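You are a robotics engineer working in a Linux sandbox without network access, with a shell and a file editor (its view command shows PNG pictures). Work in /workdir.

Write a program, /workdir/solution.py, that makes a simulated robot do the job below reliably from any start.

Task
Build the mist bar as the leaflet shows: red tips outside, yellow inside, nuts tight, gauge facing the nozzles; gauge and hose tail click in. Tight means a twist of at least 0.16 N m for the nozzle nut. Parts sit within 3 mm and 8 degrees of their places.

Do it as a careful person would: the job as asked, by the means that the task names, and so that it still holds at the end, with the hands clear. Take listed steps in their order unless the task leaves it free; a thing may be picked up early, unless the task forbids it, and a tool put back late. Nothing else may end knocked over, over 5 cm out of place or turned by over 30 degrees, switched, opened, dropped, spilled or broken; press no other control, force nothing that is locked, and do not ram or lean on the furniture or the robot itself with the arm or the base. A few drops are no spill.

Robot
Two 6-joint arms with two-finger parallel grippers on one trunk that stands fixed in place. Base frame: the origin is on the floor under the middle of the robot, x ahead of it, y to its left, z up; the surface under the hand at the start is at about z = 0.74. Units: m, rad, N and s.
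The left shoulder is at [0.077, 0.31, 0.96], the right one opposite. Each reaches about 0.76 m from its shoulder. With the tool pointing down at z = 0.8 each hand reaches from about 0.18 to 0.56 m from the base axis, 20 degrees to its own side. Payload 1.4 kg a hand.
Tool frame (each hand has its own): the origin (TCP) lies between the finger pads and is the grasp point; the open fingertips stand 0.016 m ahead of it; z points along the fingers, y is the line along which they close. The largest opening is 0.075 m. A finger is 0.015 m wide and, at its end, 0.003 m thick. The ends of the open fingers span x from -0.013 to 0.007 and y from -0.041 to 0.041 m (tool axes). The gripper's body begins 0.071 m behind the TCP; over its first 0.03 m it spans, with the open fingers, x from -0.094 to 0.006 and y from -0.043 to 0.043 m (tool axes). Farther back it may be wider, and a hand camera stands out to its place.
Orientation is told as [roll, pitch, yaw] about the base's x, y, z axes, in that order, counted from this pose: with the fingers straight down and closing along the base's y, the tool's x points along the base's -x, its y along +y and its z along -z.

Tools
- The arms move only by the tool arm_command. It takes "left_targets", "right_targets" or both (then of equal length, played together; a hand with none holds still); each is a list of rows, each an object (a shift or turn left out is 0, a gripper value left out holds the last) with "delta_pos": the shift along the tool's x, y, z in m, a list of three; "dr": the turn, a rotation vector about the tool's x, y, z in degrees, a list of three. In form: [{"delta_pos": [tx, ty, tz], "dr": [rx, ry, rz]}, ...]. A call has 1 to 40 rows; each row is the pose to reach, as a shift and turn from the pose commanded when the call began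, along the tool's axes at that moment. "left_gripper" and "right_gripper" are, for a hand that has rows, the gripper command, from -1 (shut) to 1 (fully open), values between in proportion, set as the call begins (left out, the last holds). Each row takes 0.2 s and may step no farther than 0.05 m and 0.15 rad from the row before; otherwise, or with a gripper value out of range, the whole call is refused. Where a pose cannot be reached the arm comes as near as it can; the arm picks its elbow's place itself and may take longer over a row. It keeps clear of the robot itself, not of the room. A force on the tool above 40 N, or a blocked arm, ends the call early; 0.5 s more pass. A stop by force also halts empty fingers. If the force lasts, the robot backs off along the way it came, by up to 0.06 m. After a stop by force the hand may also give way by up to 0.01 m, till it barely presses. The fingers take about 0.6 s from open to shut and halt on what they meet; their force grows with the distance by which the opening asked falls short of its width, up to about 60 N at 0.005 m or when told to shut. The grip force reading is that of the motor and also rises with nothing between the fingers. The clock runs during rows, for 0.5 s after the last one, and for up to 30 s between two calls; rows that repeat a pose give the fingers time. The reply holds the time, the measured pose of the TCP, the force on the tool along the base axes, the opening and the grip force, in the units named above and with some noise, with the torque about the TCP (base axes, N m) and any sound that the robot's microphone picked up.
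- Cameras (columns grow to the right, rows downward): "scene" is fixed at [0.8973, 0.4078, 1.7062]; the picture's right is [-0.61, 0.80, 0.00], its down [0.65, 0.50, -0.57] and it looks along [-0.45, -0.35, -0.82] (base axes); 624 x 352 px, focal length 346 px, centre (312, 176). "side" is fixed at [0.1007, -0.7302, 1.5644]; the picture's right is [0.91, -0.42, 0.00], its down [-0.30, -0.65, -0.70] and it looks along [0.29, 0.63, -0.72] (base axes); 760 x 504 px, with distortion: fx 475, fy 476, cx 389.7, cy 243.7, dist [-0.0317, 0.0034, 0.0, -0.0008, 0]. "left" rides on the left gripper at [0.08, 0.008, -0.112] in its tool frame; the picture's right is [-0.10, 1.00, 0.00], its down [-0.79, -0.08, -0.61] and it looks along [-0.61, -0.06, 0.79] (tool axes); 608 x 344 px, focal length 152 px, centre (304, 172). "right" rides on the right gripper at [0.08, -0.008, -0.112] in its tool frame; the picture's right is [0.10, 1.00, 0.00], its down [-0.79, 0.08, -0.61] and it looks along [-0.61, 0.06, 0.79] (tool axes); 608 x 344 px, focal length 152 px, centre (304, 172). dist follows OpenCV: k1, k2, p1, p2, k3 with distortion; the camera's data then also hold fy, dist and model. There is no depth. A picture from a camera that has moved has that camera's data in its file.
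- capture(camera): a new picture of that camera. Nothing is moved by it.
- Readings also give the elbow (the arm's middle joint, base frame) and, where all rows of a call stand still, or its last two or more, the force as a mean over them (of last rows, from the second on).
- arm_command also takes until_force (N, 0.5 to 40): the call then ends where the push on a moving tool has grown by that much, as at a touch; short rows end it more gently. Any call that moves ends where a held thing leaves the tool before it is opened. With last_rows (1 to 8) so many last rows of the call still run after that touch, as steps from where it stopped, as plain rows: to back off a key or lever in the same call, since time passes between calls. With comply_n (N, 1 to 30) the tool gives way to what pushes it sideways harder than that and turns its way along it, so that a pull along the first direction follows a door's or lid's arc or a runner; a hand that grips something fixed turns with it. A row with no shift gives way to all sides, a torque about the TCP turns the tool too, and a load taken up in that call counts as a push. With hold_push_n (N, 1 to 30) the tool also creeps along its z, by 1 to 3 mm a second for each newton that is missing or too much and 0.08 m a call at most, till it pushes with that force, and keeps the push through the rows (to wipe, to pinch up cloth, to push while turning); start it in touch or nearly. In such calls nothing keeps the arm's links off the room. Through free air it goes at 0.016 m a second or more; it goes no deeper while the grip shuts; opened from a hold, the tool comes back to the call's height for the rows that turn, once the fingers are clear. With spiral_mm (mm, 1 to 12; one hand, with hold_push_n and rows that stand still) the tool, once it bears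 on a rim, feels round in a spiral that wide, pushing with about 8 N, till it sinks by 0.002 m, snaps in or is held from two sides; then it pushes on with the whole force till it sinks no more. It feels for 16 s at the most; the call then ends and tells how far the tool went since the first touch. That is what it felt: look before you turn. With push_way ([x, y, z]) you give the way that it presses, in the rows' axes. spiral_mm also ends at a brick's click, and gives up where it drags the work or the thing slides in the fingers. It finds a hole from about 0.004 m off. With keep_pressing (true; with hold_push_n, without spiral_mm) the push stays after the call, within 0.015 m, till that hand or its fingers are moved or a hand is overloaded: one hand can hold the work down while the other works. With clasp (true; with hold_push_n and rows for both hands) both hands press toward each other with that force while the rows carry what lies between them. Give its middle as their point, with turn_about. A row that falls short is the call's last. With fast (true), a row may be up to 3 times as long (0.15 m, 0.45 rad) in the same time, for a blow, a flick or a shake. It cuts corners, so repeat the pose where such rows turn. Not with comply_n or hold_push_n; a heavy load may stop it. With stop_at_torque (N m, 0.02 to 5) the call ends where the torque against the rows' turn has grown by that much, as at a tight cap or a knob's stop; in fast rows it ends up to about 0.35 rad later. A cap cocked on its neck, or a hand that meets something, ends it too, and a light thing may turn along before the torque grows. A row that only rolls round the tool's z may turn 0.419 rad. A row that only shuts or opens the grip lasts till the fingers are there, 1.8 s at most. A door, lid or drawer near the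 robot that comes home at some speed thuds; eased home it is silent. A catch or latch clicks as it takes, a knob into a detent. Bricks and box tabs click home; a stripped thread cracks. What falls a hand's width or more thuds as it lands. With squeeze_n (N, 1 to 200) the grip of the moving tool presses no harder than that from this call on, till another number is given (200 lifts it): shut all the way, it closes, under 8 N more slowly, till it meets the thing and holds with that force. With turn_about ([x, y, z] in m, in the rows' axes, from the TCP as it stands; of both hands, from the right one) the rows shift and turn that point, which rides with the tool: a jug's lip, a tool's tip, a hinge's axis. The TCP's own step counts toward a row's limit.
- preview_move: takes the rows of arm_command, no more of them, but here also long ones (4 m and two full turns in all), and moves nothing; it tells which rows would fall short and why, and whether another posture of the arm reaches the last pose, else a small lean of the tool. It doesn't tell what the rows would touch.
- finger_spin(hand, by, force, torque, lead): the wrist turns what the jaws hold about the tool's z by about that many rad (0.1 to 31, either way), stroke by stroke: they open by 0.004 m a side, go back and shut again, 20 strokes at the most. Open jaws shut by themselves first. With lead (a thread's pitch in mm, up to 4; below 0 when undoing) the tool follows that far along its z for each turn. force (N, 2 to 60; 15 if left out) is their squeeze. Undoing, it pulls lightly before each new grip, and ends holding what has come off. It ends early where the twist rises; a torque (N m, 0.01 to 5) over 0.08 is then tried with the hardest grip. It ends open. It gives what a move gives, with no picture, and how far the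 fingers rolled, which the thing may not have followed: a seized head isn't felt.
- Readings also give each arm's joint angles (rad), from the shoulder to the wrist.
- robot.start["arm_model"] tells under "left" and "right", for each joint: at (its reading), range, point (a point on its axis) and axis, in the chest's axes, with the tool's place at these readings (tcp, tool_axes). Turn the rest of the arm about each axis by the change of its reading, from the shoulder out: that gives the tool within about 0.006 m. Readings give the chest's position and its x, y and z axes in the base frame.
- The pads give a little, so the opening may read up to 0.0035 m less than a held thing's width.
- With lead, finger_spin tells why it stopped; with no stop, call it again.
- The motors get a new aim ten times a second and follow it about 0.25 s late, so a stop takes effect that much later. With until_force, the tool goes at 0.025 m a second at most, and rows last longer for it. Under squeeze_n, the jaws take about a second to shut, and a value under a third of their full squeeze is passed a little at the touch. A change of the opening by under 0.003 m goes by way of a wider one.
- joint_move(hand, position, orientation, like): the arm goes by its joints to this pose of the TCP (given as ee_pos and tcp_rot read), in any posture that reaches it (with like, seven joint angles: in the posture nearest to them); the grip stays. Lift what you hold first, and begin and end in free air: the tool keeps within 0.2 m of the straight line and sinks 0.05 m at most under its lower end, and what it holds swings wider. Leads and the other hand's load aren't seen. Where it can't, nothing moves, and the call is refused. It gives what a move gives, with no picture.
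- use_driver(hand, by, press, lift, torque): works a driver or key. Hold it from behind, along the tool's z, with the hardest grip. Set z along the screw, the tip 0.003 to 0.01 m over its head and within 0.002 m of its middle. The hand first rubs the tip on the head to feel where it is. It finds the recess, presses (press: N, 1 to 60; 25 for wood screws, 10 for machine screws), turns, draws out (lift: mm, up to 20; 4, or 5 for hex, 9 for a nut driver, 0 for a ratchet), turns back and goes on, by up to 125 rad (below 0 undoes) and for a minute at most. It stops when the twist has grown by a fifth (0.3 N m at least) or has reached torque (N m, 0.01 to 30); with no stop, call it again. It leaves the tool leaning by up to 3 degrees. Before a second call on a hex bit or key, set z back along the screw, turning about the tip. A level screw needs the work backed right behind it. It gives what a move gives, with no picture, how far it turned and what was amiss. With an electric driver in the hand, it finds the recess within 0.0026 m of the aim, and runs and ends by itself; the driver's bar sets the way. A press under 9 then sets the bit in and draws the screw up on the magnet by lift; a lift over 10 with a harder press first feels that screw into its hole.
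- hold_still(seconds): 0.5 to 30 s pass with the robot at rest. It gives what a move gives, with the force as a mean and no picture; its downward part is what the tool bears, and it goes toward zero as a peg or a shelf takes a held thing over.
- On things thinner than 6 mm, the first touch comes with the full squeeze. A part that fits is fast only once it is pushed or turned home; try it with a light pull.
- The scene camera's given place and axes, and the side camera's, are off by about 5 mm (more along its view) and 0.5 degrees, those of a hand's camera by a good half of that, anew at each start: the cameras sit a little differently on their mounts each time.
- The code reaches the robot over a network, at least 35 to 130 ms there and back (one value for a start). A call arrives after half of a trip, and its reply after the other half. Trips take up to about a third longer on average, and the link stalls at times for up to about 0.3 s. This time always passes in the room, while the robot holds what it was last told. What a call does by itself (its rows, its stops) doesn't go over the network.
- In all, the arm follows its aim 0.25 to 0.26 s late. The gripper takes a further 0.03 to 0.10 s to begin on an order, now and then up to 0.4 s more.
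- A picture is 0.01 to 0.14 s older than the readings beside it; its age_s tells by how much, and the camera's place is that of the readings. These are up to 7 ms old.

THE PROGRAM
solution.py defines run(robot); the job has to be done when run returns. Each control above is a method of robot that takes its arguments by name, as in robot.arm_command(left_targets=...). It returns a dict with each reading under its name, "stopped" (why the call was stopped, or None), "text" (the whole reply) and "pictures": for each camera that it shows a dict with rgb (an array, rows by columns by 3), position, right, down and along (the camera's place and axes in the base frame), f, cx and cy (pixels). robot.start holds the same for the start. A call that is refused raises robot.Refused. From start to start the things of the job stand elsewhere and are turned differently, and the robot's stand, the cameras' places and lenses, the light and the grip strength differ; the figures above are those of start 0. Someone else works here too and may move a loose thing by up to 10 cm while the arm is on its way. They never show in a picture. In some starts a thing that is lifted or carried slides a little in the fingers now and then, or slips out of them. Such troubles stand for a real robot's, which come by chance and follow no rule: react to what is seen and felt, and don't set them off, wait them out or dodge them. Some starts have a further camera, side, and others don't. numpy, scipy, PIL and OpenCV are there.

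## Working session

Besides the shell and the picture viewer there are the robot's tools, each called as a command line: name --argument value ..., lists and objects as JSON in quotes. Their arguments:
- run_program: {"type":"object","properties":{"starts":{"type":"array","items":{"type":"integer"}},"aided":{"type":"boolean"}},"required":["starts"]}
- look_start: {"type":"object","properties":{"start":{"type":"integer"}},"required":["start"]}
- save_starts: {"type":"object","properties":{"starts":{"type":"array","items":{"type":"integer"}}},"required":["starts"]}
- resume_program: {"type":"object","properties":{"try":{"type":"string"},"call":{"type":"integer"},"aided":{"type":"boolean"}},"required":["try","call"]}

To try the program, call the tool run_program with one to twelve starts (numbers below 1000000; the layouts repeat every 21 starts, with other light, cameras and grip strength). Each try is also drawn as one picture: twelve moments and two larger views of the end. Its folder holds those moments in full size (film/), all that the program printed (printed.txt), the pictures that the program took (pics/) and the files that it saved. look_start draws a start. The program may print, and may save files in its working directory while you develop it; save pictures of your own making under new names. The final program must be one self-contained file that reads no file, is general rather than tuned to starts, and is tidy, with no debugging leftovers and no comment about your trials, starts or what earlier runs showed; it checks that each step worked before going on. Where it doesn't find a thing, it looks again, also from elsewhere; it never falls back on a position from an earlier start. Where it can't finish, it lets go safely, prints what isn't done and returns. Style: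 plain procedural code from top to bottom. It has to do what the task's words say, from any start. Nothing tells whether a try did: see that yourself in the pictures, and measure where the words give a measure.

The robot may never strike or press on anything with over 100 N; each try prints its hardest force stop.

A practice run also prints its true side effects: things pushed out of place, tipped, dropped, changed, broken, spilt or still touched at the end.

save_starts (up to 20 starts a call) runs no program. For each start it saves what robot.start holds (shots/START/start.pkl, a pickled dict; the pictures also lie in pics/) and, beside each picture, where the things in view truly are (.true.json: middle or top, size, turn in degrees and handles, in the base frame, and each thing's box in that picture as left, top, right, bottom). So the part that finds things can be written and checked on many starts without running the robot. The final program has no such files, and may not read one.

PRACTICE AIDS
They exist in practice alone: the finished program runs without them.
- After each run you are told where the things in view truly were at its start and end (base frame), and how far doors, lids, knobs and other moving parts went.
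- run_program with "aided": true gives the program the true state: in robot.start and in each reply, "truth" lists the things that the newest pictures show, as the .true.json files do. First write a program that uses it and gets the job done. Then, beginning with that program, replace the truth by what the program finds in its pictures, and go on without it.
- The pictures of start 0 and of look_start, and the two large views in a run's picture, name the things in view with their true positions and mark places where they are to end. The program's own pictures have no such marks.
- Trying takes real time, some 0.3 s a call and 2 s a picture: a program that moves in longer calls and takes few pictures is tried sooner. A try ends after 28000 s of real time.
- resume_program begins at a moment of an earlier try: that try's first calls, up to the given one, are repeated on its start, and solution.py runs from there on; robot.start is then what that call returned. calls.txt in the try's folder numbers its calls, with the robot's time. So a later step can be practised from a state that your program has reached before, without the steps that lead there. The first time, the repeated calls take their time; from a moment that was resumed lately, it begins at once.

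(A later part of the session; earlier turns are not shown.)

```bash
cd /workdir; cat > tools/g <<'EOF'
#!/bin/bash
# g RUN t0 t1 pattern
awk -v a=$2 -v b=$3 '$1>=a && $1<=b' /workdir/runs/$1/out.txt | grep -E "${4:-.}" | grep -v -E "${5:- cal }" | sed 's/  */ /g; s/\[ /[/g; s/ \]/]/g' | cut -c1-${W:-150}
EOF
chmod +x tools/g; tools/g 015_start14 0 900 "STEP|dip|  foot|seated|SEAT|fingers|gap|!" | grep -v -E "gap .* (4|5)[0-9]\.[0-9] \["
```

```text
 9 STEP 0 strainer call 4
 36 fingers left 0.97 [-0.6 0.8]
 66 fingers right 0.87 [-0.6 -1.3]
 168 STEP 0 strainer call 69
 224 gap 0.0166 6.6 [-0.7 -0.4 25.6]
 234 dip 0 aim [-0. -0.] foot [0.8 0.4 21.6] TRUE [-0.4 1.4 21.5] tilt 0 yaw 23.0 man [0.625, -0.002] 101.0
 240 foot [2.2 0.8 3.5] in 1.00 TRUE [-0.6 0.4 4.5] tilt 0 yaw 23.0 man [0.625, -0.002] 101.0
 245 seated? 0.75 0.79 [0.4 -0.2 0.3 27.3 -2.5 -0.1] TRUE [0.2 -0.8 0.5] tilt 0 yaw 23.0 man [0.625, -0.002] 101.0
 245 STEP 1 strainer call 94
 265 gap 0.0162 6.6 [0.7 1.2 26.8]
 276 dip 0 aim [-0. -0.] foot [0.8 0.1 26.4] TRUE [-0.9 -1.7 26.5] tilt 1 yaw 134.0 man [0.625, -0.002] 101.0
 282 foot [-5.4 -1.2 5.] in 1.00 TRUE [-0.5 0.3 4.5] tilt 0 yaw 135.0 man [0.625, -0.002] 101.0
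 287 seated? 0.59 0.63 [0.5 -0.1 0.1 17.8 -2. -0.1] TRUE [-0.5 0.3 0.5] tilt 0 yaw 135.0 man [0.625, -0.002] 101.0
 287 STEP 2 strainer call 120
 318 gap 0.0167 3.6 [-1.1 -0. 25.2]
 329 dip 0 aim [-0. -0.] foot [-2.6 -0.3 22.1] TRUE [0.1 3.1 21.5] tilt 1 yaw -109.0 man [0.625, -0.002] 101.0
 332 dip 1 aim [-0. -0.] foot [-0.2 -0.6 25.1] TRUE [-0.3 1.1 24.5] tilt 1 yaw -109.0 man [0.625, -0.002] 101.0
 338 foot [-0.3 0.3 4.1] in 1.00 TRUE [-0.3 1.1 3.5] tilt 1 yaw -109.0 man [0.625, -0.002] 101.0
 342 seated? 0.77 0.73 [-0. 0. -0.6 25. -5.4 0.] TRUE [-0.3 1.1 0.5] tilt 0 yaw -109.0 man [0.625, -0.002] 101.0
 342 STEP 3 strainer call 153
 361 gap 0.0164 10.6 [-0.9 -0.3 26.2]
 372 dip 0 aim [0. -0.] foot [0.1 -0.3 25.9] TRUE [-0.2 1. 25.5] tilt 0 yaw 78.0 man [0.625, -0.002] 101.0
 377 foot [0.2 0.1 4.4] in 1.00 TRUE [-0.2 0.9 4.5] tilt 0 yaw 78.0 man [0.625, -0.002] 101.0
 382 seated? 0.76 0.74 [0. -0. -0.7 29. -8.3 0.] TRUE [-0.2 0.9 0.5] tilt 0 yaw 78.0 man [0.625, -0.002] 101.0
 382 STEP 4 red tip call 177
 413 gap 0.0108 23.3 [1.8 -1.1 20.3]
 432 STEP 4 red tip call 205
 462 gap 0.0108 19.6 [0.5 0.3 16.2]
 472 dip 0 aim [-0. -0.] foot [0.1 1.6 6.7] TRUE [0.4 0.3 7.] tilt 0 yaw 121.0 man [0.625, -0.002] 101.0
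 475 dip 1 aim [-0. -0.] foot [-0.1 0.3 6.1] TRUE [-0.6 0.5 7.] tilt 0 yaw 121.0 man [0.625, -0.002] 101.0
 481 foot [0.7 0.4 -0.7] in 0.93 TRUE [-0.8 -0.6 -0.] tilt 0 yaw 121.0 man [0.625, -0.002] 101.0
 486 seated? 0.39 0.67 [-0.6 -0. 0.6 -2.9 12.9 0.] TRUE [-0.8 -0.6 -0.] tilt 0 yaw 121.0 man [0.625, -0.002] 101.0
 486 STEP 5 red tip call 236
 513 gap 0.0112 6.9 [0.6 0.1 15.4]
 523 dip 0 aim [-0. -0.] foot [0.3 1.1 6.2] TRUE [0.5 -0.3 5.] tilt 0 yaw 178.0 man [0.625, -0.002] 101.0
 529 foot [0.6 0.6 1.2] in 0.25 TRUE [-0.5 -0.1 -0.] tilt 0 yaw 178.0 man [0.625, -0.002] 101.0
 532 dip 1 aim [0.2 -0.1] foot [-0.1 0.7 6.1] TRUE [-0.4 -0.1 5.] tilt 0 yaw 179.0 man [0.625, -0.002] 101.0
 538 foot [-0.5 0. 0.9] in 0.41 TRUE [-0.3 0.9 -0.] tilt 0 yaw 178.0 man [0.625, -0.002] 101.0
 541 dip 2 aim [0.1 -0.1] foot [-0.7 0.3 6.1] TRUE [-0.2 0.9 5.] tilt 0 yaw 178.0 man [0.625, -0.002] 101.0
 547 foot [-0.6 -0.6 0.8] in 0.32 TRUE [-1.2 1.1 -0.] tilt 0 yaw 178.0 man [0.625, -0.002] 101.0
 550 dip 3 aim [0.1 -0.2] foot [0. -1.1 8.7] TRUE [-1.4 0.1 8.] tilt 0 yaw 178.0 man [0.625, -0.002] 101.0
 556 foot [3.2 -3.8 4.9] in 0.00 TRUE [-4.9 -2.2 4.] tilt 1 yaw 178.0 man [0.625, -0.002] 101.0
 559 dip 4 aim [0.1 -0.2] foot [0.5 -0.2 7.8] TRUE [-1.4 0.2 7.] tilt 0 yaw 178.0 man [0.625, -0.002] 101.0
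 565 foot [0. -1.1 0.9] in 0.21 TRUE [-1.4 0.2 -0.] tilt 0 yaw 178.0 man [0.625, -0.002] 101.0
 568 dip 5 aim [1.4 -0.7] foot [0.1 -1.1 4.1] TRUE [-2.4 0.4 3.] tilt 1 yaw 178.0 man [0.625, -0.002] 101.0
 571 dip 6 aim [1.4 -0.7] foot [2.3 -0.8 10.8] TRUE [-1.8 -1.8 10.] tilt 0 yaw 178.0 man [0.625, -0.002] 101.0
 577 foot [4.8 -1.8 4.9] in 0.00 TRUE [-3.3 -4.5 4.] tilt 1 yaw 178.0 man [0.625, -0.002] 101.0
 580 dip 7 aim [1.4 -0.7] foot [-0. -0.6 5.6] TRUE [-1.4 0.2 5.] tilt 1 yaw 178.0 man [0.625, -0.002] 101.0
 584 dip 8 aim [1.4 -0.7] foot [1.2 -0.8 8.9] TRUE [-1.6 -0.8 8.] tilt 0 yaw 178.0 man [0.625, -0.002] 101.0
 589 foot [0.4 -0.6 1.] in 0.21 TRUE [-1.4 0.2 -0.] tilt 0 yaw 178.0 man [0.625, -0.002] 101.0
 593 dip 9 aim [1.8 -0.8] foot [2.2 -0.4 4.8] TRUE [-1.8 -1.8 4.] tilt 0 yaw 178.0 man [0.625, -0.002] 101.0
 598 foot [6.8 -2.3 4.8] in 0.00 TRUE [-3.5 -5.5 4.] tilt 1 yaw 178.0 man [0.625, -0.002] 101.0
 601 dip 10 aim [1.8 -0.8] foot [1.5 -1.3 8.2] TRUE [-2.6 -0.6 7.] tilt 0 yaw 178.0 man [0.625, -0.002] 101.0
 607 foot [0.5 -0.8 0.9] in 0.17 TRUE [-1.4 0.2 -0.] tilt 0 yaw 178.0 man [0.625, -0.002] 101.0
 610 dip 11 aim [2.1 -1.] foot [1.4 -0.7 6.] TRUE [-1.6 -0.8 5.] tilt 1 yaw 178.0 man [0.625, -0.002] 101.0
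 616 foot [4.2 -2. 4.8] in 0.00 TRUE [-3.1 -3.5 4.] tilt 0 yaw 178.0 man [0.625, -0.002] 101.0
 619 dip 12 aim [2. -0.9] foot [2.3 -1.8 7.6] TRUE [-2.8 -1.6 7.] tilt 0 yaw 178.0 man [0.625, -0.002] 101.0
 625 foot [5.2 -3.1 4.8] in 0.00 TRUE [-4.3 -4.3 4.] tilt 0 yaw 178.0 man [0.625, -0.002] 101.0
 628 dip 13 aim [2. -0.9] foot [3.8 -0.3 7.6] TRUE [-2.2 -3.7 7.] tilt 0 yaw 178.0 man [0.625, -0.002] 101.0
 631 dip 14 aim [2. -0.9] foot [1.4 -0.3 5.7] TRUE [-1.6 -0.8 5.] tilt 1 yaw 178.0 man [0.625, -0.002] 101.0
 636 foot [4.6 -2. 4.8] in 0.00 TRUE [-3.2 -3.5 4.] tilt 0 yaw 178.0 man [0.625, -0.002] 101.0
 640 dip 15 aim [2. -0.9] foot [1.4 -0.7 6.7] TRUE [-1.6 -0.8 6.] tilt 1 yaw 178.0 man [0.625, -0.002] 101.0
 646 foot [1.1 -0.2 0.8] in 0.15 TRUE [-1.6 -0.8 -0.] tilt 1 yaw 178.0 man [0.625, -0.002] 101.0
 649 dip 16 aim [2.2 -1.] foot [3.4 -1.3 7.9] TRUE [-3. -2.6 7.] tilt 0 yaw 178.0 man [0.625, -0.002] 101.0
 655 foot [6.2 -2.4 4.8] in 0.00 TRUE [-4.5 -5.3 4.] tilt 0 yaw 178.0 man [0.625, -0.002] 101.0
 658 dip 17 aim [2.2 -1.] foot [0.9 0. 3.5] TRUE [-0.6 -1. 3.] tilt 1 yaw 178.0 man [0.625, -0.002] 101.0
 661 dip 18 aim [2.2 -1.] foot [3.2 -0.5 11.1] TRUE [-2. -2.7 10.] tilt 1 yaw 178.0 man [0.625, -0.002] 101.0
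 667 foot [6. -2.7 4.9] in 0.00 TRUE [-4.5 -5.3 4.] tilt 0 yaw 178.0 man [0.625, -0.002] 101.0
 670 dip 19 aim [2.2 -1.] foot [1.2 -0.2 0.9] TRUE [-1.6 -0.8 -0.] tilt 1 yaw 178.0 man [0.625, -0.002] 101.0
 676 foot [1.1 -0.5 0.8] in 0.12 TRUE [-1.6 -0.8 -0.] tilt 1 yaw 178.0 man [0.625, -0.002] 101.0
 680 dip 20 aim [2.3 -1.1] foot [3.3 -1.6 9.6] TRUE [-3. -2.5 9.] tilt 0 yaw 178.0 man [0.625, -0.002] 101.0
 686 foot [4.3 -3.2 4.7] in 0.00 TRUE [-5.1 -3.1 4.] tilt 0 yaw 178.0 man [0.625, -0.002] 101.0
 689 dip 21 aim [2.3 -1.1] foot [0.2 -1.6 6.7] TRUE [-2.4 0.4 6.] tilt 1 yaw 178.0 man [0.625, -0.002] 101.0
 692 dip 22 aim [2.3 -1.1] foot [2.5 -2. 7.8] TRUE [-2.8 -1.5 7.] tilt 1 yaw 178.0 man [0.625, -0.002] 101.0
 697 foot [3.9 -2.8 4.7] in 0.00 TRUE [-3.9 -2.3 4.] tilt 0 yaw 178.0 man [0.625, -0.002] 101.0
 701 dip 23 aim [2.3 -1.1] foot [3.1 -0.3 10.7] TRUE [-2. -2.7 10.] tilt 1 yaw 178.0 man [0.625, -0.002] 101.0
 706 foot [4.5 -2.2 4.7] in 0.00 TRUE [-3.1 -3.5 4.] tilt 0 yaw 178.0 man [0.625, -0.002] 101.0
 710 dip 24 aim [2.3 -1.1] foot [0.1 -0.6 4.4] TRUE [-1.4 0.2 4.] tilt 1 yaw 178.0 man [0.625, -0.002] 101.0
 713 dip 25 aim [2.3 -1.1] foot [3.3 -3.3 6.9] TRUE [-4.9 -2.1 6.] tilt 1 yaw 178.0 man [0.625, -0.002] 101.0
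 716 dip 26 aim [2.3 -1.1] foot [3.3 -3.7 6.7] TRUE [-4.9 -2.1 6.] tilt 1 yaw 177.0 man [0.625, -0.002] 101.0
 718 dip 27 aim [2.3 -1.1] foot [2.4 -0.8 8.5] TRUE [-1.8 -1.7 8.] tilt 1 yaw 177.0 man [0.625, -0.002] 101.0
 724 foot [4.4 -0.9 4.8] in 0.00 TRUE [-2.2 -3.7 4.] tilt 0 yaw 178.0 man [0.625, -0.002] 101.0
 727 dip 28 aim [2.3 -1.1] foot [2.6 1.4 4.8] TRUE [0.2 -2.1 4.] tilt 1 yaw 178.0 man [0.625, -0.002] 101.0
 730 dip 29 aim [2.3 -1.1] foot [3.1 -0.9 9.3] TRUE [-2. -2.7 8.] tilt 1 yaw 178.0 man [0.625, -0.002] 101.0
 737 foot [5.5 -2.4 4.8] in 0.00 TRUE [-4.3 -4.3 4.] tilt 0 yaw 178.0 man [0.625, -0.002] 101.0
 752 STEP 5 red tip call 426
 772 gap 0.0108 19.2 [-0.1 -0. 15.9]
 781 dip 0 aim [0. -0.] foot [0.6 0.3 7.2] TRUE [-0.6 -1. 8.] tilt 0 yaw 178.0 man [0.625, -0.002] 101.0
 788 foot [2.6 -0.6 2.6] in 0.00 TRUE [-2. -2.8 4.] tilt 1 yaw 178.0 man [0.625, -0.002] 101.0
 791 dip 1 aim [0. -0.] foot [0.3 -0.1 5.9] TRUE [-1.6 -0.8 7.] tilt 0 yaw 178.0 man [0.625, -0.002] 101.0
 796 foot [-0.6 0.1 -0.8] in 0.93 TRUE [-1.4 0.2 -0.] tilt 0 yaw 178.0 man [0.625, -0.002] 101.0
 801 seated? 0.56 0.59 [0. -0.1 1.2 19.3 -19.5 -0.] TRUE [-1.4 0.2 -0.] tilt 0 yaw 178.0 man [0.625, -0.002] 101.0
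 801 STEP 6 yellow tip call 459
 827 gap 0.0114 4.7 [0.2 0.1 15.4]
 838 dip 0 aim [-0. -0.] foot [-0. -0.1 5.9] TRUE [0.1 -1.9 6.] tilt 3 yaw -174.0 man [0.625, -0.002] 101.0
 843 foot [3.5 0.3 3.4] in 0.00 TRUE [-0.5 -4.8 4.] tilt 4 yaw -174.0 man [0.625, -0.002] 101.0
 846 dip 1 aim [-0. -0.] foot [-1. -1. 4.] TRUE [-0.7 -0.7 4.] tilt 2 yaw -174.0 man [0.625, -0.002] 101.0
 849 dip 2 aim [-0. -0.] foot [1.8 1.2 12.9] TRUE [0.9 -3.1 13.] tilt 3 yaw -174.0 man [0.625, -0.002] 101.0
 852 dip 3 aim [-0. -0.] foot [-3.2 -1.5 3.9] TRUE [-0.5 0.3 4.] tilt 2 yaw -174.0 man [0.625, -0.002] 101.0
 855 dip 4 aim [-0. -0.] foot [1.9 1.7 4.4] TRUE [1.2 -1.1 3.] tilt 10 yaw -174.0 man [0.625, -0.002] 101.0
 858 dip 5 aim [-0. -0.] foot [1. 0.2 13.5] TRUE [0.9 -3.1 13.] tilt 1 yaw -173.0 man [0.625, -0.002] 101.0
 865 foot [5.2 0.7 3.5] in 0.00 TRUE [0.1 -7. 4.] tilt 0 yaw -174.0 man [0.625, -0.002] 101.0
 868 dip 6 aim [-0. -0.] foot [-0.2 -0.6 3.7] TRUE [0.3 -0.9 4.] tilt 2 yaw -174.0 man [0.625, -0.002] 101.0
 873 foot [-2.8 -1.9 0.1] in 0.27 TRUE [-0.7 -0.7 -0.] tilt 3 yaw -173.0 man [0.625, -0.002] 101.0
 877 dip 7 aim [0.6 0.3] foot [4.1 1.1 6.1] TRUE [-0.1 -2.8 5.] tilt 11 yaw -174.0 man [0.625, -0.002] 101.0
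 880 dip 8 aim [0.6 0.3] foot [-5.7 -1.6 4.4] TRUE [0. 3.2 4.] tilt 4 yaw -173.0 man [0.625, -0.002] 101.0
 884 dip 9 aim [0.6 0.3] foot [4.5 1.4 4.2] TRUE [0.3 -6. 4.] tilt 3 yaw -173.0 man [0.625, -0.002] 101.0
 886 dip 10 aim [0.6 0.3] foot [-1.7 -1.7 1.6] TRUE [-0.5 0.3 2.] tilt 2 yaw -174.0 man [0.625, -0.002] 101.0
 890 dip 11 aim [0.6 0.3] foot [-0.8 -1.1 2.7] TRUE [-0.7 -0.7 2.] tilt 2 yaw -173.0 man [0.625, -0.002] 101.0
 892 dip 12 aim [0.6 0.3] foot [2.3 1.8 16.5] TRUE [1.7 -4.2 16.] tilt 3 yaw -173.0 man [0.625, -0.002] 101.0
 895 dip 13 aim [0.6 0.3] foot [1.7 1. 10.5] TRUE [0.9 -3.1 10.] tilt 3 yaw -173.0 man [0.625, -0.002] 101.0
```

```bash
cd /workdir; sed -i 's/s\/ \\]\/]\/g/s\/ \\]\/]\/g; s\/ man \\[.*\/\//' tools/g; tools/g 015_start14 900 3000 "STEP|seated|SEAT|stroke|  nut" ; echo; W=125 tools/g 015_start14 1750 3000 "STEP|dip|  foot|!|turned|push|dial|locate|route|set down|lower" | tail -n 95
```

```text
 979 STEP 6 yellow tip call 571
1031 seated? 0.50 0.74 [-0.2 -0.3 0.8 16.1 14.3 0.1] TRUE [-0.7 -0.7 -0.] tilt 0 yaw -172.0
1031 STEP 7 yellow tip call 606
1091 seated? 0.50 0.58 [0.2 0. 0.3 10.2 -4.9 0.1] TRUE [-0.3 1.1 -0.] tilt 0 yaw -73.0
1091 STEP 8 nut call 639
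1140 seated? 0.54 0.79 [0.2 -0.3 0.1 23.3 -6.3 -0.1] TRUE [0.2 -0.8 5.] tilt 0 yaw -160.0
1140 stroke right 19 60
1208 nut TRUE [0.4 0.1 3.] tilt 0 yaw 23.0
1208 stroke right 19 60
1274 nut TRUE [0.5 -0. -0.] tilt 0 yaw -152.0
1274 stroke right 19 60
1289 nut TRUE [0.5 0. -0.] tilt 0 yaw 125.0
1289 stroke right 19 60
1315 nut TRUE [0.7 0.7 -0.] tilt 0 yaw 127.0
1315 STEP 9 nut call 717
1357 seated? 0.61 0.75 [0.4 -0.2 0.5 -4.8 -4.7 0.] TRUE [-0.3 -0.1 5.] tilt 0 yaw 112.0
1357 stroke right 17 60
1418 nut TRUE [-0.2 -0.1 3.] tilt 0 yaw -9.0
1418 stroke right 17 60
1478 nut TRUE [-0.2 -0.1 1.] tilt 0 yaw -129.0
1478 stroke right 17 60
1502 nut TRUE [-0.2 -0.2 -0.] tilt 0 yaw 105.0
1502 stroke right 17 60
1566 nut TRUE [0.2 0.6 -0.] tilt 0 yaw 77.0
1566 stroke right 17 55
1597 nut TRUE [-0.6 0.4 -0.] tilt 0 yaw 76.0
1597 stroke right 17 55
1633 nut TRUE [-2.9 4.7 -0.] tilt 0 yaw 69.0
1633 STEP 10 nut call 829
1679 seated? 0.62 0.79 [0.2 -0.2 0.7 -10.7 -13.4 -0.1] TRUE [-0.2 -0.3 5.] tilt 0 yaw -66.0
1679 stroke left 19 60
1755 nut TRUE [-0.2 -0.3 3.] tilt 0 yaw 118.0
1755 stroke left 19 60
1817 nut TRUE [-0.2 -0.3 -0.] tilt 0 yaw -55.0
1817 stroke left 19 60
1833 nut TRUE [-0.1 -0.2 -0.] tilt 0 yaw -68.0
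1833 stroke left 18 60
1852 nut TRUE [-0. -0. -0.] tilt 0 yaw -65.0
1852 STEP 11 nut call 908
1904 seated? 0.66 0.74 [0.1 -0.2 0. 28.3 0.8 -0.] TRUE [-0.6 0.8 5.] tilt 0 yaw -52.0
1904 stroke left 19 55
1967 nut TRUE [0.4 -0.3 3.] tilt 0 yaw 135.0
1967 stroke left 19 55
2030 nut TRUE [0.4 0.6 -0.] tilt 0 yaw -38.0
2030 stroke left 19 55
2053 nut TRUE [-0.7 0.4 -0.] tilt 0 yaw -57.0
2053 stroke left 19 55
2067 nut TRUE [-0.7 0.1 -0.] tilt 0 yaw -57.0
2067 STEP 12 hose tail call 994
2123 STEP 12 hose tail call 1022
2167 seated? 0.45 0.86 [-0.5 0.1 0.4 -7.4 -6.6 -0.] TRUE [-0.5 0.7 -0.] tilt 0 yaw 59.0
2167 STEP 13 gauge call 1050
2218 STEP 13 gauge call 1069
2273 seated? 0.68 0.83 [0.3 -0.7 -0. 21.6 -1.3 1.8] TRUE [0.4 0.3 0.5] tilt 0 yaw 90.0

1766 turned 643 0.0281 [-0.08, 0.05, 0.02] [-0.3, 1.5, -0.1] 
1776 turned 750 0.0281 [-0.1, 0.12, 0.06] [-7.1, 1.5, -0.1] 
1787 turned 858 0.0281 [-0.09, 0.05, 0.07] [-6.1, 0.6, 0.7] 
1797 turned 965 0.0281 [-0.06, 0.09, 0.12] [-6.3, 1.8, 0.1] 
1807 turned 1072 0.0281 [0.07, 0.04, 0.32] [-8.2, 2.3, 1.6] 
1828 ! left stopped in row 22 (left hand): the held thing left the tool; the commanded pose is now the measured one {} [2.3, 
1828 turned 1178 0.0 [-0.01, 0.08, 0.0] [2.3, 1.4, 2.9] 
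1848 ! left stopped in row 14 (left hand): the torque grew by the amount asked; the commanded pose is now the measured one {}
1848 turned 1225 0.0269 [-0.12, 0.06, -0.06] [-1.3, 0.5, 1.0] 
1852 STEP 11 nut call 908
1852 route nut left tilt 35 cost 0.2 0.6 
1862 locate nut 1.36 0.60 0.76 1 err [0.2 0.2 1.4] tilt 0 yaw -63.0
1862 route nut left tilt 35 cost 0.1 0.5 
1886 dip 0 aim [0.1 -0.] foot [-2.9 0.7 15.6] TRUE [0.3 3.3 15.] tilt 0 yaw -44.0
1889 dip 1 aim [0.1 -0.] foot [-2.5 0.5 20.] TRUE [0.3 2.5 20.] tilt 1 yaw -44.0
1892 dip 2 aim [0.1 -0.] foot [1.2 -1.2 28.7] TRUE [-0.6 -0.4 28.] tilt 0 yaw -44.0
1896 push 2 [-3.9 2.7 -8.4] 
1898 push 3 [0.1 1.5 -2.5] 
1899 push 4 [-0.3 -0.5 0.] 
1899 foot [-1.1 0.8 5.8] in 0.96 TRUE [-0.6 0.7 5.] tilt 0 yaw -52.0
1916 turned 108 0.0282 [-0.19, 0.08, 0.12] [-6.9, 0.9, 0.2] 
1927 turned 215 0.0282 [-0.14, 0.05, 0.04] [-7.5, 0.4, -0.5] 
1936 turned 322 0.0281 [-0.13, 0.18, 0.08] [-6.3, -0.1, 0.5] 
1947 turned 430 0.0279 [0.03, -0.04, 0.07] [-2.6, 0.6, 0.3] 
1958 turned 537 0.0277 [-0.13, 0.16, 0.09] [-7.1, 0.0, 0.4] 
1978 turned 645 0.0275 [0.0, 0.15, 0.07] [-7.4, 0.9, 1.4] 
1988 turned 751 0.0274 [-0.2, 0.25, 0.04] [-7.0, 0.8, -1.2] 
2000 turned 859 0.0272 [-0.18, 0.19, 0.03] [-2.8, 0.8, 0.4] 
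2010 turned 967 0.0272 [-0.21, -0.07, 0.11] [-7.7, 0.9, -0.2] 
2021 turned 1074 0.0272 [0.04, -0.15, 0.3] [-9.2, 0.8, 0.7] 
2041 turned 1180 0.0282 [0.08, -0.04, 0.49] [-9.0, 0.8, 1.4] 
2049 ! left stopped in row 6 (left hand): the torque grew by the amount asked; the commanded pose is now the measured one {} 
2049 turned 1182 0.0283 [0.09, -0.05, -0.08] [-6.8, 6.3, -2.8] 
2062 ! left stopped in row 9 (left hand): the torque grew by the amount asked; the commanded pose is now the measured one {} 
2062 turned 1205 0.0276 [0.12, -0.14, -0.23] [-1.0, 2.4, -2.2] 
2067 STEP 12 hose tail call 994
2067 route hose tail right tilt 40 cost 0.0 0.5 
2083 locate hose tail 1.42 0.62 0.79 0 err [-0.1 -0.3 1.2] tilt 0 yaw 20.0
2083 route hose tail right tilt 40 cost 0.0 0.5 
2118 lower -2.0 -0.2
2119 lower -4.0 -0.2
2123 set down err [1.3 1.2 0.8] tilt 0 yaw 25.0
2123 STEP 12 hose tail call 1022
2123 route hose tail right tilt 40 cost 0.0 0.5 
2131 locate hose tail 1.42 0.60 0.82 0 err [-0.9 -1.2 1.] tilt 0 yaw 25.0
2131 route hose tail right tilt 40 cost 0.0 0.5 
2157 dip 0 aim [-0. -0.] foot [-0.6 -0.6 14.4] TRUE [-2.6 2.7 14.] tilt 0 yaw 59.0
2159 push 2 [-0.1 0.2 -1.2] 
2161 push 3 [0.6 1.2 -6.5] 
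2162 ! right None {'heard': 'snap'} [1.8, 2.0, 4.0]
2162 push 4 [-0.2 0.2 -6.8] snap
2162 foot [2.2 1.7 0.1] in 1.00 TRUE [-0.6 0.7 -0.] tilt 1 yaw 59.0
2167 STEP 13 gauge call 1050
2167 route gauge left tilt 46 cost 0.1 1.1 
2182 locate gauge 1.49 0.60 0.90 1 err [2.4 1.9 2.4] tilt 0 yaw -44.0
2182 dial 315 -0.84 [0.023 0.393 0.654]
2182 dial 316 -0.63 [0.02 0.354 0.594]
2182 route gauge left tilt 15 cost 0.1 7.6 ('VIA', array([0.424, 0.074, 0.74]), 0)
2213 lower -2.0 3.1
2218 set down err [-0.3 -0.6 -0.5] tilt 0 yaw -180.0
2218 STEP 13 gauge call 1069
2218 route gauge right tilt 30 cost 0.2 0.3 
2234 locate gauge 1.35 0.48 0.87 2 err [0.5 1.8 0.3] tilt 0 yaw -180.0
2234 dial 320 0.82 [0.035 0.073 0.092]
2234 dial 321 0.61 [0.03 0.059 0.073]
2234 route gauge right tilt 30 cost 0.2 0.3 
2260 dip 0 aim [0. -0.] foot [-3.6 -1.4 14.1] TRUE [-1.6 6.3 14.5] tilt 1 yaw 90.0
2263 dip 1 aim [0. -0.] foot [-0.3 0.2 16.5] TRUE [-0.6 2.3 16.5] tilt 1 yaw 90.0
2266 push 2 [0.9 -0.7 -6.4] 
2267 push 3 [0.2 0.1 -6.5] 
2269 ! right None {'heard': 'snap'} [-3.9, -1.9, 4.5]
2269 push 4 [-0.1 0.3 -1.5] snap
2269 foot [2.9 -0.9 -0.2] in 1.00 TRUE [-0.6 -0.7 0.5] tilt 1 yaw 90.0
```

```bash
cd /workdir; ls; ls src tools dev runs | head -150; wc -l src/*
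```

```text
dev
pics
runs
shots
solution.py
src
start0
tools
v
dev:
S.py
__pycache__
cal.pkl
m_fric.py
m_survey.py
m_tip.py
v0.py
x0.py
x1.py

runs:
003_start0
004_start0
005_start0
005_start1
005_start3
006_start3
007_start0
007_start1
007_start3
008_start0
008_start3
009_start0
010_start0
010_start1
010_start3
011_start0
011_start10
011_start12
011_start14
011_start16
011_start17
011_start2
011_start20
011_start3
011_start5
011_start8
011_start9
012_start1
012_start14
013_start1
013_start14
013_start15
014_start14
015_start1
015_start14
015_start15
015_start3

src:
a_base.py
b_shapes.py
c_see.py
d_calib.py
e_move.py
f_survey.py
g_plan.py
h_hand.py
y_run.py
z_debug.py

tools:
build.py
common.py
crop.py
fr.py
g
lib.py
mock0.py
mont.py
pv.py
q1.py
q10.py
q11.py
q12.py
q13.py
q14.py
q15.py
q16.py
q17.py
q2.py
q3.py
q4.py
q5.py
q6.py
q7.py
q8.py
q9.py
sub.py
t1.py
t2.py
t3.py
t4.py
t5.py
t6.py
t7.py
t8.py
  143 src/a_base.py
   97 src/b_shapes.py
  177 src/c_see.py
  157 src/d_calib.py
  224 src/e_move.py
  201 src/f_survey.py
  233 src/g_plan.py
  245 src/h_hand.py
   95 src/y_run.py
   80 src/z_debug.py
 1652 total
```

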